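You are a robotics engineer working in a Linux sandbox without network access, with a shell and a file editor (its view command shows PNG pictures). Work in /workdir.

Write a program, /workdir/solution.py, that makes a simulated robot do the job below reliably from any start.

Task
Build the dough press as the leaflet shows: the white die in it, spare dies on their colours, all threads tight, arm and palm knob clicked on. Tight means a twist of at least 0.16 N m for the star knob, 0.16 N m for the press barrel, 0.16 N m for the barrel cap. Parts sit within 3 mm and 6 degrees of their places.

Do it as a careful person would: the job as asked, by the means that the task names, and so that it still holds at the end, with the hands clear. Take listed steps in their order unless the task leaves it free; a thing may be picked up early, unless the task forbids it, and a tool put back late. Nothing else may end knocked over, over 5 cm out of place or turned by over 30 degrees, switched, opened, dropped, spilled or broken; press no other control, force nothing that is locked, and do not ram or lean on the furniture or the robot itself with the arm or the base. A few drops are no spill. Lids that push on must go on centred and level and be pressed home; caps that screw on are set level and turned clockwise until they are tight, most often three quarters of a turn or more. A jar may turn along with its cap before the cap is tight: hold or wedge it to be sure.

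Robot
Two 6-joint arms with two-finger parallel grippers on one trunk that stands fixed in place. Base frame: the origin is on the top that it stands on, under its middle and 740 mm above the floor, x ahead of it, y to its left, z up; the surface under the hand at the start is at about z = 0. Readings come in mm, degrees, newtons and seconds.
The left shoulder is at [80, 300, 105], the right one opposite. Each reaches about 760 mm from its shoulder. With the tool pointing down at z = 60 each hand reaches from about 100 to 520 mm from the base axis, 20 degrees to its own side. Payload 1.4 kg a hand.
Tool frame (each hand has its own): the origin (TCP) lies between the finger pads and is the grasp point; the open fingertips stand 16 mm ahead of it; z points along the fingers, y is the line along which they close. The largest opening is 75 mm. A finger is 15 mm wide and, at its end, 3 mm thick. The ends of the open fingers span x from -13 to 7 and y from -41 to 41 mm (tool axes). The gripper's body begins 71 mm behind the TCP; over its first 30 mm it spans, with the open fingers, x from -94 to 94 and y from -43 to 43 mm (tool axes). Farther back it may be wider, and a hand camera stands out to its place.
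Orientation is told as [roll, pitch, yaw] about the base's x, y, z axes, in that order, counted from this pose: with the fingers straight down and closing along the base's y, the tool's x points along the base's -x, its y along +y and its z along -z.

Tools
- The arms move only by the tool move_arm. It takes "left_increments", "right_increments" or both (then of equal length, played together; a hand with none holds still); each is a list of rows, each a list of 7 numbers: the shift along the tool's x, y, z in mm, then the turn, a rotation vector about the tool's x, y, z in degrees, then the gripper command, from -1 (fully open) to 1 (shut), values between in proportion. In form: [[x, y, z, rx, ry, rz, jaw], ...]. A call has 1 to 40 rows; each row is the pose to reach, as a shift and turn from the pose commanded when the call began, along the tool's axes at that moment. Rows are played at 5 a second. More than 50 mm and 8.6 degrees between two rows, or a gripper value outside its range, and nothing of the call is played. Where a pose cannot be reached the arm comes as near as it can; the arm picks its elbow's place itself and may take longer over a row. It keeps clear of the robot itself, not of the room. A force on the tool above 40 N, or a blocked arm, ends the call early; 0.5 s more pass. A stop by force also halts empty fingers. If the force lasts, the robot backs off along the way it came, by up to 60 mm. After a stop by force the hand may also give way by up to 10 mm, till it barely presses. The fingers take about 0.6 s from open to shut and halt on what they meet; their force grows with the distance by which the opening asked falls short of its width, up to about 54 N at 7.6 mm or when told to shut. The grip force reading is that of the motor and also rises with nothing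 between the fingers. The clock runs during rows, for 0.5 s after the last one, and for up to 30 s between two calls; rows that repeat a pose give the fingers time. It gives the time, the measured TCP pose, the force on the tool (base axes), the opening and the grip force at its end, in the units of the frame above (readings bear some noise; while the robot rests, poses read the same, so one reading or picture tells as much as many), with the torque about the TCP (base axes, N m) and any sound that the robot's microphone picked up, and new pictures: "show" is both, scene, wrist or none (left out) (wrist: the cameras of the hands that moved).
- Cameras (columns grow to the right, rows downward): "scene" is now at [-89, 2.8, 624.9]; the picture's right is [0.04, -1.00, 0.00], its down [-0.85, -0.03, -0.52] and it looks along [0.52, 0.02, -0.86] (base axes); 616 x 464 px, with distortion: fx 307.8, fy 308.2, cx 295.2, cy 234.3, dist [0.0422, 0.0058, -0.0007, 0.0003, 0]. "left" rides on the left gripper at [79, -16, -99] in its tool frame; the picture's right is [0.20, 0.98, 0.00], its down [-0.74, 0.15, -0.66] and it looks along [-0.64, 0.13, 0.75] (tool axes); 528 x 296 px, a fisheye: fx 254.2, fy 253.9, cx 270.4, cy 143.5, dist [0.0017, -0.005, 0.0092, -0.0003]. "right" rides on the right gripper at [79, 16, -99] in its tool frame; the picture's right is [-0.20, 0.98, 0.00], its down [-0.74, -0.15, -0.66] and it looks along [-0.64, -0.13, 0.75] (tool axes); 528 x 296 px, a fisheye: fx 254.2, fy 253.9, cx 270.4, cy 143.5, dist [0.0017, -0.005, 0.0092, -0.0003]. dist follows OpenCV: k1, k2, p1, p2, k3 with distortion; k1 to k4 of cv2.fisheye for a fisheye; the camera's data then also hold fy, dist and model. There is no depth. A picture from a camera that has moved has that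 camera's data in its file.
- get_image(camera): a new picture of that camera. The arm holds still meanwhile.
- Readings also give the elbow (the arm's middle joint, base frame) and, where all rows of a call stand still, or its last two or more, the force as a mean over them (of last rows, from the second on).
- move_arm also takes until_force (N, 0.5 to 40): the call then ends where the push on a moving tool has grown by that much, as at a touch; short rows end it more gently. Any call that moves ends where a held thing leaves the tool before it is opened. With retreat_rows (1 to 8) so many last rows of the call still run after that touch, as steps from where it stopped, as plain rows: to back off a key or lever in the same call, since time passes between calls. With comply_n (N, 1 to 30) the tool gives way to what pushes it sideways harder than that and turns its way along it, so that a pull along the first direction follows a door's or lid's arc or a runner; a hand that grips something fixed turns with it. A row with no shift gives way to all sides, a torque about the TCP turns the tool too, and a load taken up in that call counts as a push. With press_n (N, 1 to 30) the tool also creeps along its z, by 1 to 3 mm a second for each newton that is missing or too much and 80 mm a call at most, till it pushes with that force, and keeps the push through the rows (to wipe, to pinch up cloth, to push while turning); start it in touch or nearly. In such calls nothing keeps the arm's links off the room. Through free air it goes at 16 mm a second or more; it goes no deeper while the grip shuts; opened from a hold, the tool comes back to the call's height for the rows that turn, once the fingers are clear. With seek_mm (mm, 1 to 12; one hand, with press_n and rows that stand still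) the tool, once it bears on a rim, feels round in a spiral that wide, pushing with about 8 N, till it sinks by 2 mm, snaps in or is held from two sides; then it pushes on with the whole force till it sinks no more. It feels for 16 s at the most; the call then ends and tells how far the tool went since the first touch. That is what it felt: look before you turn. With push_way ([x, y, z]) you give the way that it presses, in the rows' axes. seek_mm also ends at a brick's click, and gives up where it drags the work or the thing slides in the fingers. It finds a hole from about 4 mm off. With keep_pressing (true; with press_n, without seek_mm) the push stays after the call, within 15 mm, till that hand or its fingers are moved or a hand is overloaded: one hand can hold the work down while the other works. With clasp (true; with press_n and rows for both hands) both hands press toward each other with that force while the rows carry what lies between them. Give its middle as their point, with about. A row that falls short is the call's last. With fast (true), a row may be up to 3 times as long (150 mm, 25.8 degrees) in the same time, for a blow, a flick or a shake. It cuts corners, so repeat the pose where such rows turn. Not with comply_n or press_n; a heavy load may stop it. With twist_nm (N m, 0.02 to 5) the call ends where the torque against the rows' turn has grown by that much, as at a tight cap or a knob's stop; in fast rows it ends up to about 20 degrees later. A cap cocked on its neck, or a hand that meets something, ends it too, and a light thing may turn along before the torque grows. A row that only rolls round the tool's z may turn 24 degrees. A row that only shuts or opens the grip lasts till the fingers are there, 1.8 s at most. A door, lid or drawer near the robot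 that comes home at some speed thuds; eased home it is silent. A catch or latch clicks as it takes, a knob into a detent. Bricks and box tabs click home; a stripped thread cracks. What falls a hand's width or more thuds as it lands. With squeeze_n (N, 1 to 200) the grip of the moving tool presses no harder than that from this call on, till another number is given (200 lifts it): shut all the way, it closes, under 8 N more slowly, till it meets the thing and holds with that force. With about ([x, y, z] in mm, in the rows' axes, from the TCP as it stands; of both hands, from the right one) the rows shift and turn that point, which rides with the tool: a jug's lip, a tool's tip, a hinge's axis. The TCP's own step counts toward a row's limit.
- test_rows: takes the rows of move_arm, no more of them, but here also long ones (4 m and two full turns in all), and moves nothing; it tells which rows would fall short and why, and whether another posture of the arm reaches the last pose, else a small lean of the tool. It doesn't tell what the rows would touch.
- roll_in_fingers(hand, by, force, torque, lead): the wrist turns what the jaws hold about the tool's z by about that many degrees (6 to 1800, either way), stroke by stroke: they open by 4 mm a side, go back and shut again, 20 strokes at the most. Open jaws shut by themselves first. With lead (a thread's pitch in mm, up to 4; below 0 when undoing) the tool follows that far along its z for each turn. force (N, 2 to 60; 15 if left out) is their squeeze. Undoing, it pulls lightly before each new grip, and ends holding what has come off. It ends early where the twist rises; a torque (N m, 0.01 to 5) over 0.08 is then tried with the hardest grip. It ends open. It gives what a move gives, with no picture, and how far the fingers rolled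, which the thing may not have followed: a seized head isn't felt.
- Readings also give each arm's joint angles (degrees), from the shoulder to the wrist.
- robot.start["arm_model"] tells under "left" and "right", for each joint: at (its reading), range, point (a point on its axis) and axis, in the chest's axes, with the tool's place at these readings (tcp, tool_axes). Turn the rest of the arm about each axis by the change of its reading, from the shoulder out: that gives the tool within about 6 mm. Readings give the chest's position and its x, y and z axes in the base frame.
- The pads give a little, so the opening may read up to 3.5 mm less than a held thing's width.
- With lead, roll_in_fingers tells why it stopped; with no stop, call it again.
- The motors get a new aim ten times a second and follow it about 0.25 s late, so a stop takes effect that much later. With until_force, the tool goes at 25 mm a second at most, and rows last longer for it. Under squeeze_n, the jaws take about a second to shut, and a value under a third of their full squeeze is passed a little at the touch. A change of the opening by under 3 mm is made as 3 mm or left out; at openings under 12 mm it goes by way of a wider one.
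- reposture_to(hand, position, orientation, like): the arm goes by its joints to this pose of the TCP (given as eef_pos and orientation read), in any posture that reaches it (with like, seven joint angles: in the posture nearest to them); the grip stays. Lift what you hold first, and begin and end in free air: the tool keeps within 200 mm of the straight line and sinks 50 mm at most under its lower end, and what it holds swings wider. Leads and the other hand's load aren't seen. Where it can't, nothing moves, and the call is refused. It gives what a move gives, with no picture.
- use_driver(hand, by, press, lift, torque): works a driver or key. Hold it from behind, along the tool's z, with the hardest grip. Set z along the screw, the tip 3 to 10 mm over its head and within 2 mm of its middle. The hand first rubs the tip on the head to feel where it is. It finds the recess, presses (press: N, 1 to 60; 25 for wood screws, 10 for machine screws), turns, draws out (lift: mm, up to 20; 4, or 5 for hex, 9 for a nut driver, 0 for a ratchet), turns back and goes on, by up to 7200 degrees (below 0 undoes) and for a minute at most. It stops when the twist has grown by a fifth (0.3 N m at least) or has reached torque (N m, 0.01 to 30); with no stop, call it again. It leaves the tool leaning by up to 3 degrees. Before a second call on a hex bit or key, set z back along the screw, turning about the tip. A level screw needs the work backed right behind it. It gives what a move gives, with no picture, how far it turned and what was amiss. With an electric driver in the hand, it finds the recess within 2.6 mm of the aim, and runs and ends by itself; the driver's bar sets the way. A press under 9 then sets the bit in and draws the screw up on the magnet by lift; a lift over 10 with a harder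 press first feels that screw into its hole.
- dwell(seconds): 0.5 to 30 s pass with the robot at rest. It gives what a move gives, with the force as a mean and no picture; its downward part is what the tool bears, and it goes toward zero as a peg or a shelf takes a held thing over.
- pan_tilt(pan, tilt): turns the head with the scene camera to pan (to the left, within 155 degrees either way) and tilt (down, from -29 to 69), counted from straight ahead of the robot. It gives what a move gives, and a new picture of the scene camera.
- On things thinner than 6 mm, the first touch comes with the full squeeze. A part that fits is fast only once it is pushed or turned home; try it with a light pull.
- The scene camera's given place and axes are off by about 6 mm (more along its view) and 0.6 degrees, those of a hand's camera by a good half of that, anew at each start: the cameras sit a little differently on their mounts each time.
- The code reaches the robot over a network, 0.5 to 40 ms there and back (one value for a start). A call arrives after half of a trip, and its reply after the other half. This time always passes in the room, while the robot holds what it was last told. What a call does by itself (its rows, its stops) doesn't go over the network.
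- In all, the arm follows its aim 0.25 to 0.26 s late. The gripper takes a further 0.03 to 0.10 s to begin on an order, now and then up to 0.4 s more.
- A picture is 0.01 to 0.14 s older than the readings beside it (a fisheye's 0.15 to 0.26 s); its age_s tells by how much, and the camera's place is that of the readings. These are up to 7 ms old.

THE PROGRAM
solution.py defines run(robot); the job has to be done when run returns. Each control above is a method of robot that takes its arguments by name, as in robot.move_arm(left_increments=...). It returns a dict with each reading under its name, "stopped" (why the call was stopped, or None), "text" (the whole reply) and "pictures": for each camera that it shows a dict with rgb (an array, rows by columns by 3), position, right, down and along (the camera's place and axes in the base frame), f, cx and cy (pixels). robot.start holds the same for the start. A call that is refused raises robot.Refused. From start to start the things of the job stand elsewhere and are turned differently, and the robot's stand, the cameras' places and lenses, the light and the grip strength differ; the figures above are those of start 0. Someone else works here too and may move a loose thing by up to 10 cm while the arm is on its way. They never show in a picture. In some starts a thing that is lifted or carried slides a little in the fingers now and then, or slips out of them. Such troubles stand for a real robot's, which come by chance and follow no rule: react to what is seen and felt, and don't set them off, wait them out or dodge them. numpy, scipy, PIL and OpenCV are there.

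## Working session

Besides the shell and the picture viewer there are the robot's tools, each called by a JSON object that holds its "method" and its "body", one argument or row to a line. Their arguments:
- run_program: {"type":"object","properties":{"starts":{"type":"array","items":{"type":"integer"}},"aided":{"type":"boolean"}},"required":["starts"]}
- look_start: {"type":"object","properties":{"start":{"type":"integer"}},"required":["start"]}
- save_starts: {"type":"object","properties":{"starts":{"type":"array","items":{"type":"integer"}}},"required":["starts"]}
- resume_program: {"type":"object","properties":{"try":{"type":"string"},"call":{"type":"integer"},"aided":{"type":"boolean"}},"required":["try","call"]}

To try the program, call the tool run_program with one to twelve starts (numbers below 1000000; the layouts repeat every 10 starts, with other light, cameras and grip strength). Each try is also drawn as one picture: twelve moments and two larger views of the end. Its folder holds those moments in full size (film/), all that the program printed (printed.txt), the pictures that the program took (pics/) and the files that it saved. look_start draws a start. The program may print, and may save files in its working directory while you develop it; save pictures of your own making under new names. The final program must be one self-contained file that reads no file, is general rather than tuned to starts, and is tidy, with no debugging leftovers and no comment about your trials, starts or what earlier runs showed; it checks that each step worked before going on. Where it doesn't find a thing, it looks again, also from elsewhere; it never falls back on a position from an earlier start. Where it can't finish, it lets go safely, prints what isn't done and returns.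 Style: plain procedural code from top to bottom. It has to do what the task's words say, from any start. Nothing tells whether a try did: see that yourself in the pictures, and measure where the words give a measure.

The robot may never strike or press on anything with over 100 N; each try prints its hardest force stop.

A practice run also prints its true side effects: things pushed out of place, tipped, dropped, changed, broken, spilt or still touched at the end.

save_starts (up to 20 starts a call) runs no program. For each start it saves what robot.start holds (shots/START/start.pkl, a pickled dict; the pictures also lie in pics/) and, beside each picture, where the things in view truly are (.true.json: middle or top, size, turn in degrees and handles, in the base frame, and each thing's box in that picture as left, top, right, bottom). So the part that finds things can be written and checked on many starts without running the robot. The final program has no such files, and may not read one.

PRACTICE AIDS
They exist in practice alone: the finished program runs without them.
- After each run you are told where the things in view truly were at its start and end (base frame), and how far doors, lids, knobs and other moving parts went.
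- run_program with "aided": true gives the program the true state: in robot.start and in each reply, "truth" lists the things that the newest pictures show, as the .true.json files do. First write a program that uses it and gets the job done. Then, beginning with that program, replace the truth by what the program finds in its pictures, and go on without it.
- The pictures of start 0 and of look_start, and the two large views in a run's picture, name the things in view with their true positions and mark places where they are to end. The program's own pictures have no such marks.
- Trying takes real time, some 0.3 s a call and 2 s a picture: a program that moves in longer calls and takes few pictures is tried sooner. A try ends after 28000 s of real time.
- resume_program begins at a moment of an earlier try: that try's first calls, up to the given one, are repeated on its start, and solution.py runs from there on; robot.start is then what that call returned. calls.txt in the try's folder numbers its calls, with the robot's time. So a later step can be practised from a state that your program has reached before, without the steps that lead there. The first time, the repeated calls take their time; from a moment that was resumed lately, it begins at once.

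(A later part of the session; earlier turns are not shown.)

{"method": "run_program", "body": {
  "starts": [331,332,334,336]
}}

```text
start 331: the program ran to its end; ended at 1224 s after 674 calls; force stops 0; side effects: none; picture: runs/035_start331/film.png
truly, at the start (base frame, mm): dough press stand middle [233.0, 76.0, 60.0], turned -90.0 degrees; green press die middle [274.0, 502.0, 14.0], turned 163.0 degrees; white press die middle [361.0, 187.0, 6.0], turned -29.0 degrees; red press die middle [349.0, 378.0, 14.0], turned 107.0 degrees; blue press die middle [508.0, 375.0, 7.0], turned -45.0 degrees; yellow press die middle [260.0, 379.0, 14.0], turned -180.0 degrees; steel drip cup middle [417.0, 588.0, 17.0], turned 47.0 degrees; cleaning pin middle [183.0, 297.0, 39.0], turned -180.0 degrees; press plunger middle [368.0, -33.0, 58.0], turned -30.0 degrees; press arm middle [283.0, -128.0, 18.0], turned -13.0 degrees; star knob middle [1.0, -123.0, 10.0], turned 173.0 degrees; press barrel middle [398.0, -435.0, 29.0], turned -47.0 degrees; palm knob middle [92.0, -57.0, 17.0], turned -101.0 degrees; die board middle [260.0, 379.0, 15.0], turned -90.0 degrees; press parts board middle [260.0, -206.0, 4.0], turned -90.0 degrees; dough press leaflet middle [529.0, 97.0, 133.0], turned -89.0 degrees
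truly, at the end (base frame, mm): dough press stand middle [232.0, 76.0, 60.0], turned -91.0 degrees; green press die middle [189.0, 43.0, 18.0], turned 53.0 degrees; red press die middle [191.0, 175.0, 18.0], turned -34.0 degrees; blue press die middle [187.0, -22.0, 18.0], turned -115.0 degrees; yellow press die middle [191.0, 109.0, 18.0], turned 59.0 degrees; steel drip cup middle [267.0, 44.0, 29.0], turned -34.0 degrees; cleaning pin middle [275.0, -37.0, 48.0], turned 89.0 degrees; press plunger middle [268.0, 45.0, 180.0], turned -11.0 degrees; press arm middle [268.0, 81.0, 105.0], turned -91.0 degrees; star knob middle [269.0, 135.0, 117.0], turned -41.0 degrees; press barrel middle [267.0, 45.0, 150.0], turned -112.0 degrees; barrel cap middle [267.0, 45.0, 188.0], turned 146.0 degrees; palm knob middle [268.0, 45.0, 240.0], turned -162.0 degrees
[138] TROUBLE ('blue die',) the blue die cannot be seated with this grip
the press arm clicked on
the star knob is tight: 0.65 N m at the wrist
the barrel is tight: 0.79 N m at the wrist
the barrel cap is tight: 0.74 N m at the wrist
the palm knob clicked on
the dough press is built
[674] real 2143 s, sim 1224 s, cpu 193 s

start 332: the program ran to its end; ended at 1227 s after 677 calls; force stops 0; side effects: none; picture: runs/035_start332/film.png
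truly, at the start (base frame, mm): dough press stand middle [282.0, 236.0, 60.0], turned -90.0 degrees; green press die middle [417.0, 593.0, 14.0], turned 107.0 degrees; white press die middle [414.0, 258.0, 6.0], turned 117.0 degrees; red press die middle [435.0, 426.0, 13.0], turned -138.0 degrees; blue press die middle [357.0, 679.0, 14.0], turned 100.0 degrees; yellow press die middle [311.0, 554.0, 14.0], turned -179.0 degrees; steel drip cup middle [230.0, 613.0, 25.0], turned -179.0 degrees; cleaning pin middle [235.0, 472.0, 39.0], turned -179.0 degrees; press plunger middle [492.0, -34.0, 58.0], turned -36.0 degrees; press arm middle [434.0, 90.0, 16.0], turned 89.0 degrees; star knob middle [195.0, -32.0, 18.0], turned -20.0 degrees; press barrel middle [365.0, -61.0, 37.0], turned -166.0 degrees; barrel cap middle [377.0, -242.0, 8.0], turned -129.0 degrees; palm knob middle [427.0, -135.0, 25.0], turned -170.0 degrees; dough press leaflet middle [586.0, 248.0, 133.0], turned -90.0 degrees; press parts board middle [310.0, -56.0, 4.0], turned -90.0 degrees
truly, at the end (base frame, mm): dough press stand middle [280.0, 237.0, 60.0], turned -92.0 degrees; green press die middle [237.0, 206.0, 18.0], turned 15.0 degrees; red press die middle [241.0, 338.0, 18.0], turned -151.0 degrees; blue press die middle [235.0, 140.0, 18.0], turned -3.0 degrees; yellow press die middle [239.0, 272.0, 18.0], turned 19.0 degrees; steel drip cup middle [316.0, 206.0, 29.0], turned 50.0 degrees; cleaning pin middle [322.0, 124.0, 48.0], turned 99.0 degrees; press plunger middle [316.0, 206.0, 180.0], turned -4.0 degrees; press arm middle [316.0, 243.0, 105.0], turned -91.0 degrees; star knob middle [318.0, 296.0, 117.0], turned 39.0 degrees; press barrel middle [315.0,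 206.0, 150.0], turned -163.0 degrees; barrel cap middle [315.0, 206.0, 188.0], turned -60.0 degrees; palm knob middle [316.0, 206.0, 240.0], turned -140.0 degrees
the press arm clicked on
the star knob is tight: 0.61 N m at the wrist
the barrel is tight: 1.09 N m at the wrist
the barrel cap is tight: 0.86 N m at the wrist
the palm knob clicked on
the dough press is built
[677] real 2091 s, sim 1227 s, cpu 164 s

start 334: the program ran to its end; ended at 1200 s after 716 calls; force stops 0; side effects: none; picture: runs/035_start334/film.png
truly, at the start (base frame, mm): dough press stand middle [285.0, 93.0, 60.0], turned -94.0 degrees; green press die middle [521.0, 532.0, 6.0], turned 6.0 degrees; white press die middle [422.0, 181.0, 6.0], turned 116.0 degrees; red press die middle [453.0, 400.0, 10.0], turned 170.0 degrees; blue press die middle [306.0, 479.0, 14.0], turned -99.0 degrees; yellow press die middle [310.0, 379.0, 14.0], turned -180.0 degrees; steel drip cup middle [230.0, 439.0, 25.0], turned -180.0 degrees; cleaning pin middle [233.0, 297.0, 39.0], turned -180.0 degrees; press plunger middle [155.0, -258.0, 58.0], turned -173.0 degrees; press arm middle [480.0, -382.0, 10.0], turned -179.0 degrees; star knob middle [263.0, -404.0, 10.0], turned -126.0 degrees; press barrel middle [391.0, -122.0, 37.0], turned 73.0 degrees; barrel cap middle [203.0, -162.0, 16.0], turned 148.0 degrees; palm knob middle [500.0, -193.0, 17.0], turned -153.0 degrees; die board middle [310.0, 379.0, 15.0], turned -90.0 degrees; press parts board middle [319.0, -202.0, 4.0], turned -90.0 degrees
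truly, at the end (base frame, mm): dough press stand middle [285.0, 93.0, 60.0], turned -94.0 degrees; green press die middle [240.0, 62.0, 18.0], turned 172.0 degrees; red press die middle [250.0, 195.0, 18.0], turned 16.0 degrees; blue press die middle [235.0, -2.0, 18.0], turned 167.0 degrees; yellow press die middle [245.0, 128.0, 18.0], turned 46.0 degrees; steel drip cup middle [319.0, 60.0, 29.0], turned 66.0 degrees; cleaning pin middle [322.0, -22.0, 48.0], turned 97.0 degrees; press plunger middle [319.0, 61.0, 180.0], turned -81.0 degrees; press arm middle [321.0, 97.0, 105.0], turned -94.0 degrees; star knob middle [325.0, 150.0, 117.0], turned 17.0 degrees; press barrel middle [319.0, 60.0, 150.0], turned 98.0 degrees; barrel cap middle [319.0, 60.0, 188.0], turned 175.0 degrees; palm knob middle [319.0, 61.0, 240.0], turned -118.0 degrees
the press arm clicked on
the star knob is tight: 0.62 N m at the wrist
the barrel is tight: 0.91 N m at the wrist
the barrel cap is tight: 0.85 N m at the wrist
the palm knob clicked on
the dough press is built
[716] real 2095 s, sim 1200 s, cpu 197 s

start 336: the program ran to its end; ended at 1367 s after 756 calls; force stops 0; side effects: none; picture: runs/035_start336/film.png
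truly, at the start (base frame, mm): dough press stand middle [295.0, 87.0, 60.0], turned -90.0 degrees; green press die middle [500.0, 358.0, 6.0], turned -180.0 degrees; red press die middle [356.0, 276.0, 14.0], turned -72.0 degrees; blue press die middle [458.0, 578.0, 6.0], turned 143.0 degrees; yellow press die middle [310.0, 379.0, 14.0], turned -180.0 degrees; steel drip cup middle [221.0, 596.0, 17.0], turned -82.0 degrees; cleaning pin middle [233.0, 297.0, 39.0], turned -180.0 degrees; press plunger middle [550.0, -234.0, 58.0], turned 79.0 degrees; press arm middle [355.0, -98.0, 18.0], turned -3.0 degrees; star knob middle [424.0, -5.0, 10.0], turned 57.0 degrees; press barrel middle [461.0, -370.0, 29.0], turned 78.0 degrees; barrel cap middle [384.0, -246.0, 16.0], turned -159.0 degrees; palm knob middle [149.0, -313.0, 17.0], turned -112.0 degrees; die board middle [310.0, 379.0, 15.0], turned -90.0 degrees; press parts board middle [310.0, -206.0, 4.0], turned -90.0 degrees; dough press leaflet middle [580.0, 87.0, 133.0], turned -90.0 degrees
truly, at the end (base frame, mm): dough press stand middle [293.0, 86.0, 60.0], turned -91.0 degrees; green press die middle [250.0, 54.0, 18.0], turned 49.0 degrees; red press die middle [254.0, 187.0, 18.0], turned 166.0 degrees; blue press die middle [249.0, -12.0, 18.0], turned 70.0 degrees; yellow press die middle [252.0, 120.0, 18.0], turned 59.0 degrees; steel drip cup middle [327.0, 55.0, 29.0], turned -174.0 degrees; cleaning pin middle [335.0, -27.0, 48.0], turned 98.0 degrees; press plunger middle [329.0, 56.0, 180.0], turned 128.0 degrees; press arm middle [329.0, 92.0, 105.0], turned -91.0 degrees; star knob middle [330.0, 145.0, 117.0], turned 119.0 degrees; press barrel middle [329.0, 55.0, 150.0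], turned -92.0 degrees; barrel cap middle [329.0, 55.0, 188.0], turned -112.0 degrees; palm knob middle [329.0, 56.0, 240.0], turned 28.0 degrees
the press arm clicked on
the star knob is tight: 0.51 N m at the wrist
the barrel is tight: 0.84 N m at the wrist
the barrel cap is tight: 0.73 N m at the wrist
the palm knob clicked on
the dough press is built
[756] real 2354 s, sim 1367 s, cpu 197 s
```

```bash
cd /workdir/runs/035_start331; awk -F'[][ ]' '$2>=108 && $2<=175' log.txt | grep -E "blue die|TROUBLE|test|>> (put|set|with)" | cut -c1-210 | head -50; for s in 331 332 334 336; do echo == $s; grep -E "grasp .* False|fold_napkin|look_closely|TROUBLE|thud" ../035_start$s/log.txt | grep -v ">>" | cut -c1-120; done
```

```text
[108 176s]   test every row is in reach
[108 176s] << body_cost left blue die . 0
[108 176s] << plan blue die ('left', 0, 46, None)
[119 203s] >> look_closely blue die
[122 209s] spot blue die left  True m 0.90 n 68 s 0.8 d [-0.5  0.6 -0.3 -0.1  0.1  0. ] 
[122 209s] SCAN left camera {'blue die': array([507.5, 374.6,   5.7])}
[122 209s] << look_closely blue die False
[122 209s] >> plan blue die
[122 209s] >> body_cost left blue die .
[123 209s]   test every row is in reach
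[123 209s] << body_cost left blue die . 0
[123 209s] << plan blue die ('left', 0, 46, None)
[123 209s] >> grasp blue die left .
[125 213s] spot blue die left  True m 0.91 n 69 s 0.3 d [ 0.2 -0.2 -1.  -0.   0.9  0. ] 
[131 220s] << grasp blue die left . True
[132 222s] >> line_up blue die left
[132 222s] >> put_aside left
[132 222s] >> set_down blue die left .
[134 226s] spot blue die left  True m 0.90 n 51 s 0.0 d [ 0.   0.1 -0.2 -0.2  0.2 -0. ] 
[136 229s] >> let_go blue die left . .
[138 232s] << let_go blue die left . . 
[138 232s] << set_down blue die left . 
[138 232s] TROUBLE ('blue die',) the blue die cannot be seated with this grip
[138 232s] >> withdraw left
[142 239s] >> withdraw right
[142 239s] >> withdraw left
[142 239s] >> withdraw right
[144 243s] >> fit_part blue die
[144 243s] SNAP blue die
[144 243s] >> plan blue die
[144 243s] >> body_cost left blue die .
[145 243s]   test every row is in reach
[145 243s] << body_cost left blue die . 0
[145 243s] << plan blue die ('left', 0, 46, None)
[145 243s] >> grasp blue die left .
[148 249s] spot blue die left  True m 0.87 n 68 s 0.2 d [ 0.4 -0.6  0.   0.6 -0.9  0. ] 
[152 254s] << grasp blue die left . True
[153 256s] >> line_up blue die left
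[158 270s] spot blue die left  True m 0.80 n 53 s 0.2 d [-0.2 -0.1 -0.8 -0.1  0.2  0. ] 
[158 270s] spot blue die right True m 0.68 n 39 s 0.4 d [ 0.4  0.4 -0.1 -0.  -0.1  0.1] 
[158 270s] spot blue die left  True m 0.80 n 53 s 0.1 d [-0.2 -0.  -1.  -0.   0.2 -0. ] 
[158 270s] spot blue die right True m 0.68 n 39 s 0.4 d [ 0.3  0.4  0.1 -0.1 -0.   0.1] 
[158 270s]   == STUDY blue die [-1.2  1.5 18.7] tilt [0.3 0.1] sd [0.36, 0.51, 0.5] blue die c=None yaw None tilt None (call None)
[158 270s] << line_up blue die left 20.0
[158 270s] >> feel_in blue die left 20.0 4 1.3
[161 272s] spot blue die left  True m 0.83 n 53 s 0.0 d [-0.  -0.  -0.   0.1  0.   0. ] 
[161 272s] spot blue die right True m 0.84 n 40 s 0.1 d [ 0.   0.1 -0.  -0.   0.1  0. ] 
[161 272s]   == STUDY blue die [1.3 1.1 8.1] tilt [ 0.  -0.1] sd [0.3, 0.43, 0.4] blue die c=None yaw None tilt None (call None)
[166 277s] spot blue die left  True m 0.86 n 54 s 0.1 d [-0.1 -0.1  0.1  0.1  0.   0. ] 
[166 277s] spot blue die right True m 0.87 n 25 s 0.7 d [-0.1 -0.1 -0.2  0.1  0.  -0. ] 
== 331
[107 176s] << look_closely blue die False
[119 203s] << fold_napkin . 
[122 209s] << look_closely blue die False
[138 232s] TROUBLE ('blue die',) the blue die cannot be seated with this grip
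[204 335s] << look_closely drip cup False
[396 689s] << look_closely barrel False
== 332
[24 56s] << look_closely red die False
[195 302s] << look_closely press arm False
[394 655s] << look_closely barrel False
== 334
[25 57s] << look_closely red die False
[104 182s] << fold_napkin . 
[107 188s] << look_closely green die False
[433 726s] << look_closely barrel False
== 336
[80 136s] << look_closely green die False
[109 178s] << look_closely blue die False
[361 631s] << fold_napkin . 
[373 666s] << fold_napkin . 
[376 671s] << look_closely white die False
[408 718s] << look_closely barrel False
```

View /workdir/runs/035_start336/film.png

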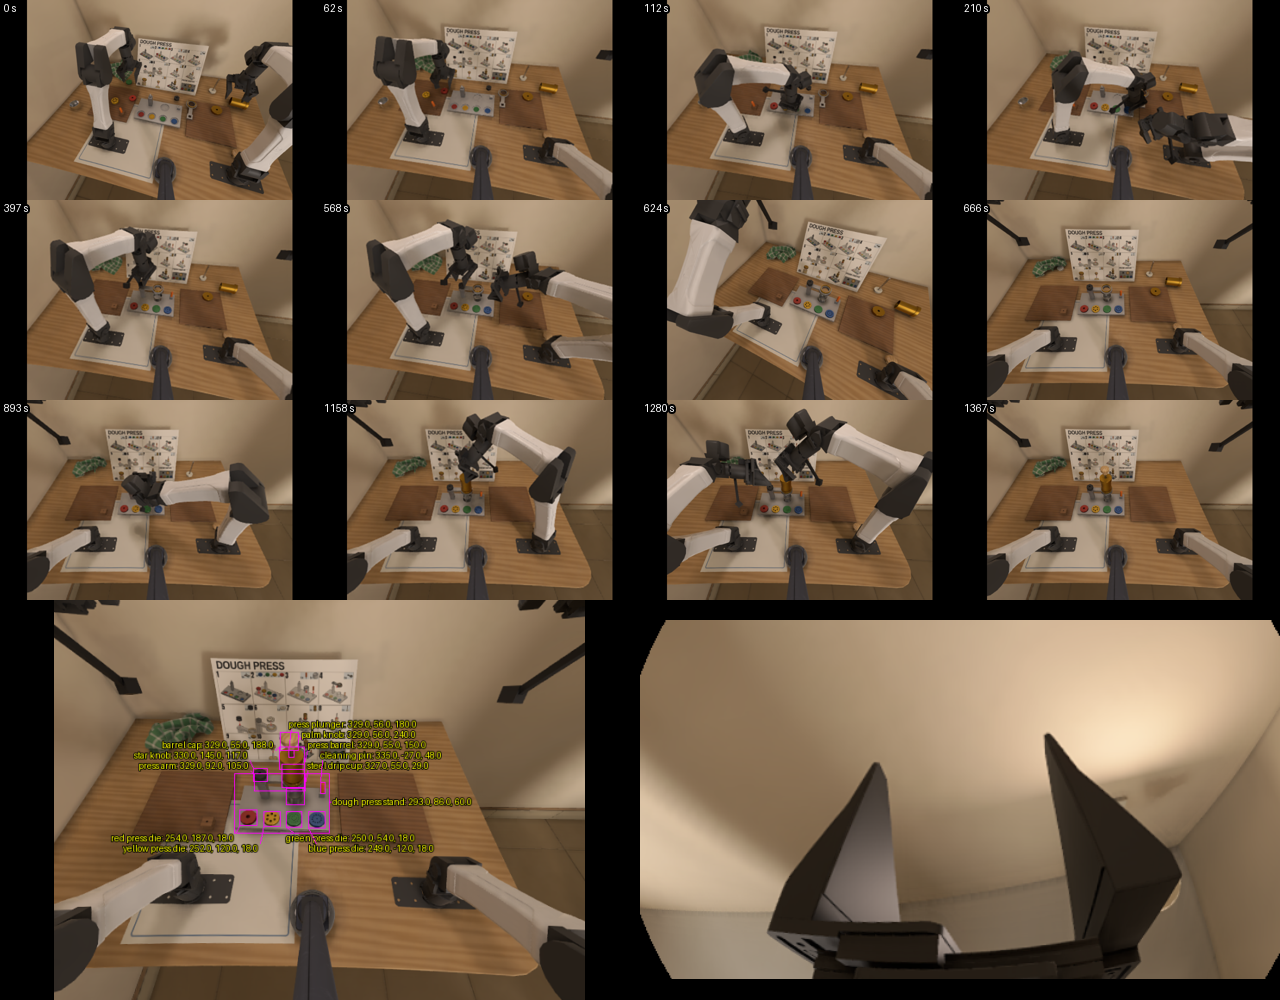

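```bash
cd /workdir/dev; ls *.py | tr '\n' ' '; echo; cat sim.py; cat lib.py | head -60
```

```text
an10.py an11.py an3.py an4.py an5.py an6.py an7.py an8.py an9.py base.py build.py c1.py c2.py c3.py c4.py c5.py crop.py data.py ds.py ds2.py e1.py e2.py e3.py e4.py e5.py e6.py e7.py ed.py ev2.py ev3.py ev4.py f1.py f2.py geo1.py geo2.py geo3.py geo4.py geo5.py hb.py hooks.py lib.py mont.py nap.py nap2.py nap3.py parts.py q.py r1.py r10.py r11.py r12.py r13.py r14.py r15.py r16.py r17.py r18.py r2.py r3.py r4.py r5.py r6.py r7.py r7b.py r8.py r9.py s1.py s2.py s3.py s4.py sim.py t1.py t10.py t11.py t12.py t13.py t14.py t15.py t16.py t2.py t3.py t4.py t5.py t6.py t7.py t8.py t9.py v.py vis.py vz.py x1.py x2.py x3.py x4.py x5.py x6.py x7.py x8.py x9.py zm.py zn.py zoom.py 
"""dry run of solution.py (dev build) with a simple kinematic world and oracle vision (finds crashes / logic errors): sim.py layout"""
import sys,pickle,os,numpy as np
i=int(sys.argv[1]);seed=i;i=i%10;SV,ST,LTS=pickle.load(open('/tmp/ds.pkl','rb'));L=LTS[i]
R=pickle.load(open(f'/workdir/shots/{i}/start.pkl','rb'));os.makedirs(f'/tmp/dry{seed}',exist_ok=True);os.chdir(f'/tmp/dry{seed}')
src=open('/workdir/solution.py').read()
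G={};exec(compile(src,'solution.py','exec'),G)
for k in 'shift turn twist untwist inv norm apply forward inverse DOWN SHAPES STEPS SIDE JOB LAG spread angle lean true_pose GRIPS PITCHES Rotation'.split(): globals()[k]=G[k]
HEAD={1:-123,2:-170,3:-46,4:73,5:12,6:79,7:45,8:-66,9:120};W={}
L.setdefault('white die',dict(centre=[553,441,6],yaw=0,size=[46,46,12]));L.setdefault('green die',dict(centre=[521,532,6],yaw=0,size=[46,46,12]));L.setdefault('leaflet',dict(centre=[560,100,0],yaw=-90))
for n,t in L.items():
    if n in SHAPES:
        P=true_pose(n,t)
        if n=='cleaning pin':P=shift(*t['centre'][:2],8.5)
        if n=='barrel' and t.get('tilt',0)>45:P=shift(*t['centre'])@turn('z',HEAD[i])@turn('y',93)@shift(z=-42.5)
        W[n]=P
WALLS=np.array([640,820 if i==2 else 690.])
if seed>=100:
    rng=np.random.default_rng(seed);dy=rng.choice([0,0,rng.uniform(-60,150)]) if i!=2 else rng.uniform(-100,20);WALLS=WALLS+(50*(W['left board'][0,3]>290)-20,dy)
    if 'leaflet' not in LTS[i] or W['leaflet'][0,3]==560: W['leaflet']=shift(W['left board'][0,3]+270,W['stand'][1,3])
    for n in W: W[n]=shift(0,dy)@W[n]
    W['stand']=shift(*rng.uniform(-12,12,2))@W['stand']@turn('z',rng.uniform(-3,3))
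    if seed>=200:
        W['stand']=shift(np.clip(W['stand'][0,3]+rng.uniform(-100,100),135,W['leaflet'][0,3]-175)-W['stand'][0,3],rng.uniform(-15,15))@W['stand']@turn('z',rng.uniform(-12,12))
    placed=[n for n in('stand','leaflet','yellow die','cleaning pin')];hold=W['cleaning pin'][:2,3]
    for n in ['press arm','barrel']+[n for n in STEPS if n not in placed+['press arm','barrel']]:
        left=n in G['ON_THE_LEFT'];base=np.array([60,300 if left else -300]);B=W['left board' if left else 'right board'][:2,3]
        for _ in range(9999):
            p=B+rng.uniform((-280,-250),(290,230))
            if not 98<norm(p-base)<535 or (p>WALLS-60).any() or p[0]<-10 or p[1]<-440 or (left and p[0]<170) or norm(p-hold)<60: continue
            on=[abs(apply(inv(W[b]),np.r_[p,0][None])[0,:2]).max()-125 for b in('left board','right board')]
            if min(abs(np.array(on)))<15: continue
            z=8*(min(on)<0);P=shift(*p,z)@turn('z',rng.uniform(0,360))
            P=P@shift(z=29)@turn('y',93)@shift(z=-42.5) if n=='barrel' and rng.random()<.9 else P@shift(-53.5*(n=='press arm'))
            pts=apply(P,SHAPES[n]['edges'][::3,:3])
            if min(G['distance'](SHAPES[o]['solids'],apply(inv(W[o]),pts)).min() for o in placed)>28 and G['distance'](G['TRUNK']['solids'],pts).min()>22: break
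        W[n]=P;placed.append(n)
    print({n:W[n][:2,3].round().astype(int).tolist() for n in W},file=open('layout.txt','w'))
seat=lambda n:W[STEPS[n][0]]@STEPS[n][1]
class Robot:
    class Refused(Exception): pass
    def __init__(s):
        s.r=dict(R);s.start=dict(R);s.T={};s.q={};s.held={};s.left={};s.cam={};s.eye=G['given_pose'](R['pictures']['scene']);s.sp=R['pictures']['scene'];s.text=''
        for h in SIDE:
            a,b,c=R[h+'_orientation'];s.T[h]=shift(*R[h+'_eef_pos'])@turn('z',c)@turn('y',b)@turn('x',a)@DOWN;s.q[h]=inverse(h,s.T[h]);s.cam[h]=inv(s.T[h])@G['given_pose'](R['pictures'][h])
    def tool(s,h): return forward(h,s.q[h]+G['bend_terms'](h,s.q[h],inverse(h,s.T[h])-s.q[h])@G['BENDS'])
    def out(s,stopped=None,**k):
        for h in s.T: T=forward(h,s.q[h]);s.r[h+'_eef_pos']=T[:3,3].tolist();s.r[h+'_orientation']=Rotation.from_matrix((T@DOWN)[:3,:3]).as_euler('xyz',degrees=True).tolist()
        s.r.pop('pictures',0);t=s.text;s.text='';return dict(s.r,text=t,stopped=stopped,truth=[],**k)
    def move_arm(s,**k):
        stop=None
        for h in s.T:
            if h+'_increments' in k:
                w=np.array(k[h+'_increments']);T0=s.T[h];s.r['time']+=.2*len(w)+.5;s.r[h+'_wrist_torque']=[0,0,0.05]
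                st=untwist(inv(twist(np.r_[np.zeros((1,6)),w[:-1,:6]]))@twist(w[:,:6]));lim=3 if k.get('fast') else 1
                if norm(st[:,:3],axis=1).max()>50*lim or norm(st[:,3:],axis=1).max()>8.6*lim or abs(w[:,6]).max()>1: raise s.Refused('rows too long')
                for row in w:
                    s.T[h]=T0@twist(row[:6]);c=inverse(h,s.T[h]);before=s.tool(h);q0=s.q[h]
                    if h in s.held: c=c-G['lead_for'](h,s.q[h],0)
                    s.q[h]=np.clip(s.q[h],c-LAG,c+LAG)
                    if h in s.held:
                        n,g=s.held[h];d=inv(seat(n))@s.tool(h)@g;floor=0
                        if norm(d[:2,3])<12 and d[2,3]<30 and n in PITCHES:
                            s.left.setdefault(n,5.9);e=inv(before)@s.tool(h);r=angle(*(s.tool(h)@inv(before))[1::-1,0]);s.left[n]=s.left[n]+min(r,0)*PITCHES[n]/360;floor=max(s.left[n],0)
                            if s.left[n]<0:
                                s.r[h+'_wrist_torque']=[0,0,.6]
                                if 'twist_nm' in k: stop='the torque grew'
                        if norm(d[:2,3])<(40 if d[2,3]<0 else 12) and d[2,3]<floor and d[2,3]>-80 and (n,'near') in s.left:
                            if d[2,3]<-8 and STEPS[n][3]=='clicked': s.text='heard: snap'
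                            s.q[h]=s.q[h]+inverse(h,seat(n)@shift(z=floor)@inv(shift(*d[:3,3]))@d@inv(g))-inverse(h,s.tool(h))
                        if norm(d[:2,3])<5 and d[2,3]<20: s.left[n,'near']=1
                        W[n]=s.tool(h)@g
                        if stop: s.T[h]=forward(h,s.q[h]);break
                o=(1-w[-1,6])*37.5
                if o<1 and h not in s.held:
                    T=s.tool(h);c=[(norm(apply(inv(T)@W[n],np.array([g['pose']@[0,0,g['depth'],1]])[:,:3])[0]-(0,0,g['depth'])),n,g['width']) for n in GRIPS for g in GRIPS[n]];d,n,wd=min(c)
                    if d<8: s.held[h]=(n,inv(T)@W[n]);s.r[h+'_opening']=wd-1
                    else: s.r[h+'_opening']=0
                elif o>1:
                    s.r[h+'_opening']=o
                    if h in s.held:
                        n,g=s.held.pop(h);d=inv(seat(n))@W[n];yaw=turn('z',angle(d[1,0],d[0,0]))
                        if norm(d[:2,3])<9: W[n]=seat(n)@yaw@shift(z=max(0,s.left.get(n,0)))
                        else: W[n]=shift(*W[n][:2,3],G['support'](*W[n][:2,3])[0][0])@turn('z',angle(W[n][1,0],W[n][0,0]))
        return s.out(stop)
    def reposture_to(s,hand,**k): s.T[hand]=forward(hand,s.q[hand]);s.r['time']+=1;return s.out()
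    def test_rows(s,**k): return {'text':'ok'}
    def pan_tilt(s,**k): s.r['time']+=1;return s.out(pictures={'scene':s.sp})
    def get_image(s,camera): return {'pictures':{camera:R['pictures'][camera]},'text':'','stopped':None}
rb=Robot()
def eye(c): return rb.eye if c=='scene camera' else rb.tool(c.split()[0])@rb.cam[c.split()[0]]
def match(name,picture,leeway):
    c=picture['camera'];T,_,cov=G['relative'](name,c);form=G['form_of'](name)
    if name in SIDE: true=inv(rb.cam[name])
    else: true=inv(eye(c))@W[name]
    if len(G['visible'](picture,form,T,[]))<12: return None
    I=np.diag([9,9,9,4,4,4.]);d=untwist(inv(T)@true)
    if name in STEPS and name!='press arm': true=true@turn('z',-angle(*(inv(T)@true)[1::-1,0]));I[5,5]=0;d=untwist(inv(T)@true)
    st=d@inv(2*cov+leeway+spread(.7,.5))@d
    return {'pose':true,'information':I,'pull':np.zeros(6),'match':.9 if st<20 else .2,'amount':50,'strain':st,'pixels':np.zeros((1,2)),'hits':np.ones(1)}
def scan(picture,names):
    for n in names:
        if G['lost'](n) and n in W: G['believe'](n,W[n],spread((50,50,.5),(1,1,10)));G['learn'](n,picture['camera'],inv(eye(picture['camera']))@W[n],np.eye(6)/4)
    if not G['lost']('cleaning pin') and G['lost']('holder'): G['believe']('holder',shift(*W['cleaning pin'][:2,3]),spread(0,0))
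G['_match']=match;G['_scan']=scan;G['chart_napkin']=lambda p:0;G['chart_walls']=lambda p:JOB.update(walls=WALLS);G['flush_pics']=lambda:G['DEV'].update(pics=[])
G['DEV']['most']=12;G['take_in']=G['_take_in']
G['run'](rb)
print({n:(inv(seat(n))@W[n])[:3,3].round(1).tolist() for n in STEPS if norm((inv(seat(n))@W[n])[:3,3])>.5})
import glob,pickle,sys,time,json,os
for _f in sorted(glob.glob('/workdir/src/*.py')): exec(compile(open(_f).read(),_f,'exec'))
from mont import mont
np.set_printoptions(precision=2,suppress=True,linewidth=200)
TRUE={'dough press stand':'stand','dough press leaflet':'leaflet','die board':'left board','press parts board':'right board','steel drip cup':'drip cup','press plunger':'plunger','press barrel':'barrel',**{c+' press die':c+' die' for c in('red','yellow','green','blue','white')}}
def truths(r): return {TRUE.get(t['name'],t['name']):t for t in r.get('truth',[])}
def true_pose(n,t):
    R=turn('z',t['yaw']+(90 if n=='leaflet' else 0));c=t['centre']
    if n in('stand','leaflet','left board','right board'): return shift(c[0],c[1],0)@R
    return shift(*c)@R@shift(-53.5*(n=='press arm'),0,-t['size'][2]/2)
def load(run):
    L=pickle.load(open(glob.glob(f'/workdir/runs/{run}*/log.pkl')[0],'rb'));out=[];last=None
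    for k,l in enumerate(L):
        r=l[2]
        if 'left_eef_pos' in r:last=r
        for c,p in r.get('pictures',{}).items(): out.append(dict(p,cam=c,r=last,k=k+1,truth=truths(r)))
    return out
def draw(pic,fits,k=2,flip=True):
    im=cv2.resize(np.ascontiguousarray(pic['rgb'][...,::-1]),None,fx=k,fy=k,interpolation=cv2.INTER_CUBIC)
    for f in filter(None,fits):
        for u,g in zip(f['pixels'],f['hits']):
            x,y=np.round((u+.5)*k-.5).astype(int)
            if x>=0 and y>=0: im[max(y-(k>2),0):y+1,max(x-(k>2),0):x+1]=(0,255,0) if g>.4 else (255,0,255)
    return im[::-1,::-1].copy() if pic['model']=='fisheye' and flip else im
def crop(pic,f,out=200,k=4,pad=8):
    im=draw(pic,[f],k,False);u=(f['pixels']+.5)*k;c=(u.max(0)+u.min(0))/2;w=int((u.max(0)-u.min(0)).max()+2*pad*k)
    im=cv2.resize(cv2.getRectSubPix(im,(w,w),tuple(map(float,c))),(out,out),interpolation=cv2.INTER_AREA)
    return im[::-1,::-1].copy() if pic['model']=='fisheye' else im
SURVEY=['006_start20']+[f'007_start2{k}' for k in range(1,6)]+[f'008_start2{k}' for k in range(6,10)]
def layout_truth(i):
    T={}
    for p in load(SURVEY[i]):
        for n,t in p['truth'].items(): T[n]=t
    return T
# the oldest survey pictures were taken in postures outside the IK's branch
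_posture,_arm_shade=posture,arm_shade
def odd(h): return abs(inverse(h,forward(h,JOB[h]['motors']))-JOB[h]['motors']).max()>1
def posture(h): return JOB[h]['motors'] if odd(h) else _posture(h)
def arm_shade(h,count):
    global inverse
    if not odd(h): return _arm_shade(h,count)
    keep,q=inverse,JOB[h]['motors'];inverse=lambda *a:q
    try: c,r=arm_balls(h,q,0)
    finally: inverse=keep
    return c[:count],r[:count]
```

```bash
cd /workdir; cat src/10_geometry.py src/40_belief.py src/50_room.py
```

```text
"""Builds the dough press part by part, as its leaflet shows: one hand fits a part while the other watches.

Lengths are in mm, angles in degrees, poses are 4 x 4 matrices in the base frame.
"""
import copy
import itertools
import re

import cv2
import numpy as np
from numpy.linalg import inv, norm
from scipy.spatial import ConvexHull, cKDTree
from scipy.spatial.transform import Rotation

JOB = {}


# ---------------------------------------------------------------- poses

def shift(x=0.0, y=0.0, z=0.0):
    x, y, z = np.broadcast_arrays(x, y, z)
    T = np.tile(np.eye(4), x.shape + (1, 1))
    T[..., 0, 3], T[..., 1, 3], T[..., 2, 3] = x, y, z
    return T


def turn(axis, degrees):
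    i = ('xyz'.index(axis) + 1) % 3
    j = (i + 1) % 3
    a = np.radians(degrees)
    T = np.tile(np.eye(4), np.shape(a) + (1, 1))
    T[..., i, i] = T[..., j, j] = np.cos(a)
    T[..., j, i], T[..., i, j] = np.sin(a), -np.sin(a)
    return T


def apply(T, points):
    return points @ np.swapaxes(T[..., :3, :3], -1, -2) + T[..., None, :3, 3]


def unit(v):
    return v / np.maximum(norm(v, axis=-1, keepdims=True), 1e-9)


def angle(y, x):
    return np.degrees(np.arctan2(y, x))


def twist(v):
    """The pose given by a shift and a rotation vector."""
    v = np.asarray(v, float)
    T = shift(v[..., 0], v[..., 1], v[..., 2])
    T[..., :3, :3] = Rotation.from_rotvec(v[..., 3:], degrees=True).as_matrix()
    return T


def untwist(T):
    return np.concatenate([T[..., :3, 3], Rotation.from_matrix(T[..., :3, :3]).as_rotvec(degrees=True)], -1)


def adjoint(T):
    """Carries a small twist in the frame T over to the frame that T is given in."""
    A = np.zeros((6, 6))
    A[:3, :3] = A[3:, 3:] = T[:3, :3]
    A[:3, 3:] = np.radians(np.cross(T[:3, 3], T[:3, :3].T).T)
    return A


def spread(mm, degrees):
    return np.diag(np.r_[np.broadcast_to(mm, 3), np.broadcast_to(degrees, 3)] ** 2.0)


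def lean(T):
    """The angle between a pose's z axis and the vertical."""
    return angle(np.hypot(T[..., 0, 2], T[..., 1, 2]), T[..., 2, 2])


DOWN = np.diag([-1.0, 1.0, -1.0, 1.0])


# ---------------------------------------------------------------- arm kinematics

SIDE = {'left': 1.0, 'right': -1.0}
SHOULDER, UPPER_ARM, FOREARM, FOREARM_RISE, WRIST, PALM, FINGER_OFFSET = 20.0, 264.0, 245.0, 60.0, 74.0, 166.1, 44.3
LOWEST = np.array([-95.0, -60.0, 26.0, -80.0, 15.0, -112.0])
HIGHEST = np.array([125.0, 105.0, 165.0, 83.0, 165.0, 112.0])


def link_frames(hand, q):
    """The frames of the six joints and of the tool."""
    s, q = SIDE[hand], np.asarray(q, float)
    steps = (shift(60, 300 * s, 105) @ turn('z', -s * q[..., 0]), shift(SHOULDER) @ turn('y', q[..., 1]),
             shift(z=UPPER_ARM) @ turn('y', q[..., 2]), shift(-FOREARM_RISE, 0, FOREARM) @ turn('y', q[..., 3]),
             shift(z=WRIST) @ turn('x', s * (90 - q[..., 4])), turn('z', -s * q[..., 5]), shift(FINGER_OFFSET, 0, PALM))
    return list(itertools.accumulate(steps, np.matmul))


def forward(hand, q):
    return link_frames(hand, q)[-1]


def inverse(hand, T):
    """Joint angles for tool poses; the elbow comes out straight where a pose is too far."""
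    s = SIDE[hand]
    T = shift(-60, -300 * s, -105) @ T @ shift(-FINGER_OFFSET, 0, -PALM)
    swing = angle(T[..., 1, 3], T[..., 0, 3])
    T = shift(-SHOULDER) @ turn('z', -swing) @ T
    pitch = angle(T[..., 0, 2], T[..., 2, 2]) % 360
    aside = -np.degrees(np.arcsin(np.clip(T[..., 1, 2], -1, 1)))
    rest = turn('x', -aside) @ turn('y', -pitch) @ T
    x = T[..., 0, 3] - WRIST * np.sin(np.radians(pitch))
    z = T[..., 2, 3] - WRIST * np.cos(np.radians(pitch))
    length = np.hypot(FOREARM, FOREARM_RISE)
    bend = np.arccos(np.clip((x * x + z * z - UPPER_ARM ** 2 - length ** 2) / (2 * UPPER_ARM * length), -1, 1))
    upper = angle(x, z) - angle(length * np.sin(bend), UPPER_ARM + length * np.cos(bend))
    elbow = np.degrees(bend) + angle(FOREARM_RISE, FOREARM)
    return np.stack([-s * swing, upper, elbow, pitch - upper - elbow, 90 - s * aside,
                     -s * angle(rest[..., 1, 0], rest[..., 0, 0])], -1)


def joint_twists(hand, q):
    """The tool's twist in the base frame per degree of each joint, and each joint's lever to the hand's weight."""
    frames = link_frames(hand, q)
    s = SIDE[hand]
    axes = np.array([F[:3, k] * sign for F, k, sign in zip(frames, (2, 1, 1, 1, 0, 2), (-s, 1, 1, 1, -s, -s))])
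    points = np.array([F[:3, 3] for F in frames[:6]])
    weight = apply(frames[-1], np.array([[-20.0, 0, -85]]))
    levers = (axes * np.cross(weight - points, [0, 0, -0.001])).sum(1)
    return np.c_[np.radians(np.cross(points, axes)), axes].T, levers


# ---------------------------------------------------------------- what is known
# One Kalman filter holds the arms' errors and the poses of cameras and things. Each pose is given in the frame of
# what the thing is on (None: the table), and has six rows of the covariance.

BENDS = np.array([0, 0, 0, 0, 0, 0, 0, 0.8, 0.8, 3, 4, 0, -0.22, -0.04, -0.03, -0.04, -0.14, -0.12])
BEND_DOUBT = np.array([0.9, 0.6, 0.6, 3.8, 2, 3.3, 0, 1, 1, 2, 2, 0, 0.05, 0.03, 0.03, 0.04, 0.04, 0.04])
WOBBLE = spread(0.5, 0.18)
MOUNT = spread((2.5, 2.5, 4.5), 0.35)
NUDGED = spread((3, 3, 0.2), (0.2, 0.2, 3))
SLID = spread(3, 4)
LEVEL = spread((4, 4, 0.7), (1.5, 1.5, 7))


def new_rows(cov):
    """Adds rows to the filter and returns their slice."""
    n = len(JOB['cov'])
    JOB['cov'] = np.pad(JOB['cov'], (0, len(cov)))
    JOB['cov'][n:, n:] = cov
    return slice(n, n + len(cov))


def believe(name, pose, cov, on=None):
    """Sets where a thing is, and forgets what was known of it."""
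    rows = JOB['things'][name]['rows'] if name in JOB['things'] else new_rows(cov)
    JOB['cov'][rows] = JOB['cov'][:, rows] = 0
    JOB['cov'][rows, rows] = cov
    JOB['things'][name] = {'pose': pose, 'on': on, 'rows': rows}


def doubt(name, cov):
    rows = JOB['things'][name]['rows']
    JOB['cov'][rows, rows] += cov


def read_pose(hand):
    reading = JOB['reading']
    roll, pitch, yaw = reading[hand + '_orientation']
    return shift(*reading[hand + '_eef_pos']) @ turn('z', yaw) @ turn('y', pitch) @ turn('x', roll) @ DOWN


def given_pose(picture):
    T = shift(*picture['position'])
    left, _, right = np.linalg.svd(np.array([picture['right'], picture['down'], picture['along']]).T)
    T[:3, :3] = left @ right
    return T


def bend_terms(hand, q, strain):
    """What a joint's true angle differs from its motor's by: an offset, sag under the hand's weight, and play."""
    return np.c_[np.eye(6), np.diag(joint_twists(hand, q)[1]), np.diag(np.tanh(np.broadcast_to(strain, 6) / 0.4))]


def posture(hand):
    """The true joint angles. The readings' origin is off too, which is told as a shift of the arm's foot."""
    arm, foot = JOB[hand], where(hand + ' foot')
    bends = bend_terms(hand, arm['motors'], arm['command'] - arm['motors']) @ arm['bends'] - 0.08 * arm['push']
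    return inverse(hand, inv(foot) @ forward(hand, inverse(hand, foot @ forward(hand, arm['motors'])) + bends))


def locate(name):
    """A thing's pose, and the twist by which each row of the filter moves it."""
    if name is None:
        return np.eye(4), np.zeros((6, len(JOB['cov'])))
    thing = JOB['things'][name]
    T, slopes = locate(thing['on'])
    if name in SIDE:
        arm, q = JOB[name], posture(name)
        slopes[:, arm['rows']] = adjoint(T) @ joint_twists(name, q)[0] @ bend_terms(name, q, arm['command'] - arm['motors'])
        T = T @ forward(name, q)
    T = T @ thing['pose']
    slopes[:, thing['rows']] += adjoint(T)
    return T, slopes


def where(name):
    if name is None:
        return np.eye(4)
    thing = JOB['things'][name]
    return where(thing['on']) @ (forward(name, posture(name)) @ thing['pose'] if name in SIDE else thing['pose'])


def relative(name, to):
    """A thing's pose in another's frame, the slopes of that pose, and its uncertainty."""
    (T, slopes), (base, base_slopes) = locate(name), locate(to)
    slopes = adjoint(inv(T)) @ (slopes - base_slopes)
    return inv(base) @ T, slopes, slopes @ JOB['cov'] @ slopes.T


def learn(name, to, measured, information, pull=np.zeros(6)):
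    """Takes in a measurement of a thing's pose in another's frame."""
    change = np.zeros(len(JOB['cov']))
    for _ in range(2):
        T, slopes, cov = relative(name, to)
        gain = JOB['cov'] @ slopes.T @ inv(np.eye(6) + information @ cov)
        step = gain @ (information @ (untwist(inv(T) @ measured) + slopes @ change) + pull) - change
        change += step
        for thing in JOB['things'].values():
            thing['pose'] = thing['pose'] @ twist(step[thing['rows']])
        for hand in SIDE:
            JOB[hand]['bends'] = JOB[hand]['bends'] + step[JOB[hand]['rows']]
    cov = JOB['cov'] - gain @ information @ slopes @ JOB['cov']
    JOB['cov'] = (cov + cov.T) / 2


def learn_fit(name, camera, found, coarseness=1.0):
    """Takes in a fit, allowing for what the shapes and pictures are off by."""
    T, middle = found['pose'], form_of(name)['middle']
    far = norm(apply(T, middle[None])) / 150
    carry = adjoint(shift(*middle))
    floor = carry @ spread(0.15 * far * coarseness, 0.15 * coarseness) @ carry.T
    sight = np.r_[unit(middle - inv(T)[:3, 3]), 0, 0, 0]
    soften = inv(np.eye(6) + found['information'] @ (floor + np.outer(sight, sight) * (0.6 * far * coarseness) ** 2))
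    learn(name, camera, T, soften @ found['information'], soften @ found['pull'])


def fade_wobble(hand):
    """The part of the tool's error that no term explains holds only near the posture in which it was seen."""
    arm, tool = JOB[hand], JOB['things'][hand]
    keep = 0.97 * np.exp(-norm(arm['motors'] - arm['seen at']) / 30)
    arm['seen at'] = arm['motors']
    tool['pose'] = twist(keep * untwist(tool['pose']))
    JOB['cov'][tool['rows']] *= keep
    JOB['cov'][:, tool['rows']] *= keep
    doubt(hand, (1 - keep ** 2) * WOBBLE)


def forget_bends(hand, share):
    rows, cov = JOB[hand]['first doubt']
    JOB['cov'][rows, rows] += share ** 2 * cov


def form_of(name):
    return hand_shape(JOB['reading'][name + '_opening']) if name in SIDE else SHAPES[name]


def known_things():
    return [name for name in SHAPES if not lost(name)]


def loose(name):
    return name in STEPS and JOB['things'][name]['on'] is None


def covers(eye, but, margin=-0.3):
    """The shapes that may hide a thing from a camera at this pose; loose parts are grown by the margin."""
    return [(form_of(name), inv(eye) @ where(name), 1.5 if name in SIDE else margin if loose(name) else -0.3)
            for name in known_things() + list(SIDE) if name not in (*but, *FLAT)] + [(TRUNK, inv(eye), 0)]


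def start_belief():
    """Sets up the filter. The wrists may be off by degrees, but at the start the tools are within mm of where they read."""
    JOB.update({'cov': np.zeros((0, 0)), 'things': {}, 'wood': {}, 'last': {}, 'not at': {}, 'fallen': set(), 'tries': 0, 'done': [],
                'walls': np.array([620.0, 600.0]), 'napkin': NOWHERE[None, :2, 3], 'snapped': False})
    for name in SHAPES:
        believe(name, NOWHERE, spread(0, 0))
    for hand in SIDE:
        motors = inverse(hand, read_pose(hand))
        JOB[hand] = {'motors': motors, 'command': motors, 'seen at': motors, 'bends': BENDS, 'sag': np.zeros(6),
                     'rows': new_rows(np.diag(BEND_DOUBT ** 2)), 'opening': 75.0, 'adrift': True, 'push': np.zeros(6)}
        foot = shift(60, 300 * SIDE[hand])
        believe(hand + ' foot', foot @ turn('y', -0.7) @ inv(foot), adjoint(foot) @ spread(60, (0.4, 0.5, 0)) @ adjoint(foot).T)
        believe(hand, np.eye(4), WOBBLE, hand + ' foot')
        believe(hand + ' camera', inv(read_pose(hand)) @ given_pose(JOB['reading']['pictures'][hand]), MOUNT, hand)
    for hand in SIDE:
        learn(hand, None, read_pose(hand), spread(1 / 2.5, 0))
        rows = slice(JOB[hand]['rows'].start, JOB['things'][hand + ' foot']['rows'].stop)
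        JOB[hand]['first doubt'] = rows, JOB['cov'][rows, rows].copy()
    believe('head', np.eye(4), spread(0, 0))
    believe('scene camera', np.eye(4), spread((5, 5, 9), 0.6), 'head')


# ---------------------------------------------------------------- room for the arms

LINK_BALLS = {1: [(0, 0, z, 42) for z in (0, 55, 110, 165, 215, 264)],
              2: [(-60, 0, z, 40) for z in (30, 85, 140, 195, 245)] + [(-42, 0, 0, 48)],
              3: [(0, 0, 37, 40), (0, 0, 74, 40), (-38, 0, 40, 34), (-60, 0, 72, 42)]}
HAND_BALLS = [(-44, 0, -135, 36), (-44, 0, -105, 36), (-78, 0, -100, 20)]
HAND_BALLS += [(x, y, -82, 20) for x in (-78, -44, -10) for y in (-27, 0, 27)]
CAMERA_BALLS = [(79, -16, -101, 21), (45, -12, -116, 13), (15, -6, -130, 13)]
TIP = 17.0
FINGER_BALLS = [(4.7, 1.4, TIP - 2, 2), (-4.3, 1.4, TIP - 2, 2), (4, 2.2, 3, 3), (-11, 2, 3, 3), (3, 3.2, -10, 4.5),
                (-21, 2.5, -10, 4.5), (0, 7, -28, 8), (-17, 7, -28, 8), (-34, 6, -28, 8), (-5, 14, -54, 16), (-30, 14, -54, 16),
                (-55, 11, -50, 14), (-79, 13, -62, 17)]
POLE = [drum(50, 0, 50), drum(36, 0, 105, -12), hull([(x - z * 0.267, y, z) for x, y in corners(24, 24) for z in (0, 700)])]
PLATES = {hand: [prism(corners(36, 100, 60, 300 * s), 0, 6)] for hand, s in SIDE.items()}
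BASES = {hand: [drum(42, 0, 105, 60, 300 * s)] for hand, s in SIDE.items()}
TRUNK = {'solids': sum([*BASES.values(), *PLATES.values()], POLE), 'middle': np.zeros(3), 'size': 1000}
SHUNNED = [drum(48, 0, 80)] + [hull([(x, y, z) for x, y in corners(30, 115, 60, 300 * s) for z in (0, 35)]
                                    + [*ring(56, 88, 60, 300 * s)[::10, :3]]) for s in SIDE.values()]
LINKS = sum(map(len, LINK_BALLS.values()))
BULK = LINKS + len(HAND_BALLS) + len(CAMERA_BALLS)
FAR = 60.0
PARKED = np.array([0, -35, 95, 15, 90, 0.0])


def other_hand(hand):
    return 'left' if hand == 'right' else 'right'


def arm_balls(hand, q, opening, load=None):
    """Balls that cover an arm: their centres and radii. Those of the links come first, those of fingers and load last."""
    frames = link_frames(hand, inverse(hand, where(hand + ' foot') @ forward(hand, q)))
    fingers = np.array(FINGER_BALLS) + (0, opening / 2, 0, 0)
    tool = [HAND_BALLS, np.array(CAMERA_BALLS) * (1, SIDE[hand], 1, 1), fingers, fingers * (1, -1, 1, 1)]
    if load:
        points = edge_points(SHAPES[load[0]], shift(300, 0, 300))
        points = apply(load[1], points[::max(1, len(points) // 40)])
        tool.append(np.c_[points, np.zeros(len(points))])
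    groups = {k: np.array(balls, float) for k, balls in {**LINK_BALLS, 6: np.vstack(tool)}.items()}
    return (np.concatenate([apply(frames[k], balls[:, :3]) for k, balls in groups.items()], -2),
            np.concatenate([balls[:, 3] for balls in groups.values()]))


def load_of(hand):
    return next(((name, JOB['things'][name]['pose']) for name in known_things() if JOB['things'][name]['on'] == hand), None)


def room(hand, q, opening, load=None, skip=(), finger_worth=1.0, others=None):
    """The least gap between an arm at these true joint angles and all else; gaps at fingertips and load may count for more.

    The other arm counts, with a margin, in the given postures or else in its present one. The zones round the robot's
    feet, which it may refuse to enter, count as a narrow gap.
    """
    centres, radii = arm_balls(hand, q, opening, load)
    other = other_hand(hand)
    gaps = np.minimum(centres[..., 2], distance(POLE + PLATES[hand] + PLATES[other] + BASES[other], centres))
    gaps[..., 2:] = np.minimum(gaps[..., 2:], (JOB['walls'] - centres[..., 2:, :2]).min(-1))
    own = norm(centres[..., LINKS:, None, :] - centres[..., None, :4, :], axis=-1).min(-1) - radii[0]
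    wary = np.maximum(np.minimum(own - 10, distance(SHUNNED, centres[..., LINKS:, :])), radii[LINKS:] + 1)
    gaps[..., LINKS:] = np.min([gaps[..., LINKS:], own, wary, distance(BASES[hand], centres[..., LINKS:, :])], 0)
    for name in known_things():
        if name not in skip and JOB['things'][name]['on'] != hand:
            form, T = SHAPES[name], where(name)
            near = norm(centres - apply(T, form['middle'][None]), axis=-1) < form['size'] + radii + FAR
            gaps[near] = np.minimum(gaps[near], distance(form['solids'], apply(inv(T), centres[near])))
    theirs, sizes = arm_balls(other, others or [posture(other)], JOB[other]['opening'])
    margins = np.where(np.arange(len(sizes)) < 4, 22, 32)
    for centre, radius in zip(theirs[:, sizes > 7].reshape(-1, 3), np.tile((sizes + margins)[sizes > 7], len(theirs))):
        if abs(centre[1] - np.clip(centre[1], centres[..., 1].min(), centres[..., 1].max())) < 170:
            gaps = np.minimum(gaps, norm(centres - centre, axis=-1) - radius)
    gaps = gaps - radii
    gaps[..., radii < 9] *= finger_worth
    return np.minimum(gaps[..., 1:].min(-1), FAR)


def joints_for(hand, T):
    """The true joint angles that put the tool at a pose."""
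    return inverse(hand, inv(where(hand + ' foot')) @ T @ inv(JOB['things'][hand]['pose']))


def slack(hand, q):
    """How far, in degrees, the motors are from their limits and the wrist from the first axis."""
    motors = q - (posture(hand) - JOB[hand]['motors'])
    pitches = np.radians(np.cumsum(motors[..., 1:4], -1))
    out = SHOULDER + (np.sin(pitches) * (UPPER_ARM, FOREARM, WRIST)).sum(-1) - FOREARM_RISE * np.cos(pitches[..., 1])
    return np.minimum(np.minimum(motors - LOWEST, HIGHEST - motors).min(-1), (out - 105) / 3)


def find_way(hand, goal):
    """A smooth way in joint space that keeps clear of things, bent at random till it does."""
    start, load = posture(hand), load_of(hand)
    opening = JOB['reading'][hand + '_opening'] if load else JOB[hand]['opening']
    along = np.linspace(0, 1, int(np.clip(abs(goal - start).max() / 2.5, 8, 36)))[:, None]
    straight = start + along * (goal - start)
    bows = np.sin(np.pi * along * (1, 2, 3)) / (1, 2, 3)
    ends = room(hand, straight[[0, -1]], opening, load)
    strayed = np.minimum(along, 1 - along)[:, 0] * len(along) * 4
    wanted = np.minimum(32, np.where(along[:, 0] < 0.5, ends[0], ends[1]) + strayed)
    least = min(0, *slack(hand, straight[[0, -1]]))
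    random = np.random.default_rng(len(along) + int(JOB['reading']['time']))
    best = np.zeros((3, 6))
    for k, scatter in enumerate((0, 6, 12, 20, 10, 5, 3) + (30, 15, 8, 4) * 4):
        tries = best + scatter * random.normal(size=(70 if k else 1, 3, 6)) * random.uniform(0.2, 1, (70 if k else 1, 1, 1))
        tries[0] = best
        ways = straight + bows @ tries
        gaps = room(hand, ways, opening, load)
        lack = np.maximum(wanted - gaps, 0) + 8 * np.maximum(least - slack(hand, ways), 0)
        costs = (lack ** 2).mean(1) + 0.2 * lack.max(1) ** 2 + 0.25 * norm(np.diff(ways, axis=1), axis=2).sum(1)
        i = costs.argmin()
        best = tries[i]
        fair = (gaps[i] >= np.minimum(wanted - 3, 10)).all() and slack(hand, ways[i]).min() > least - 2
        if lack[i].max() < 4 and k in (0, 4, 5) or fair and k >= 6:
            return ways[i]
    raise RuntimeError('found no clear way for the %s arm' % hand)
```

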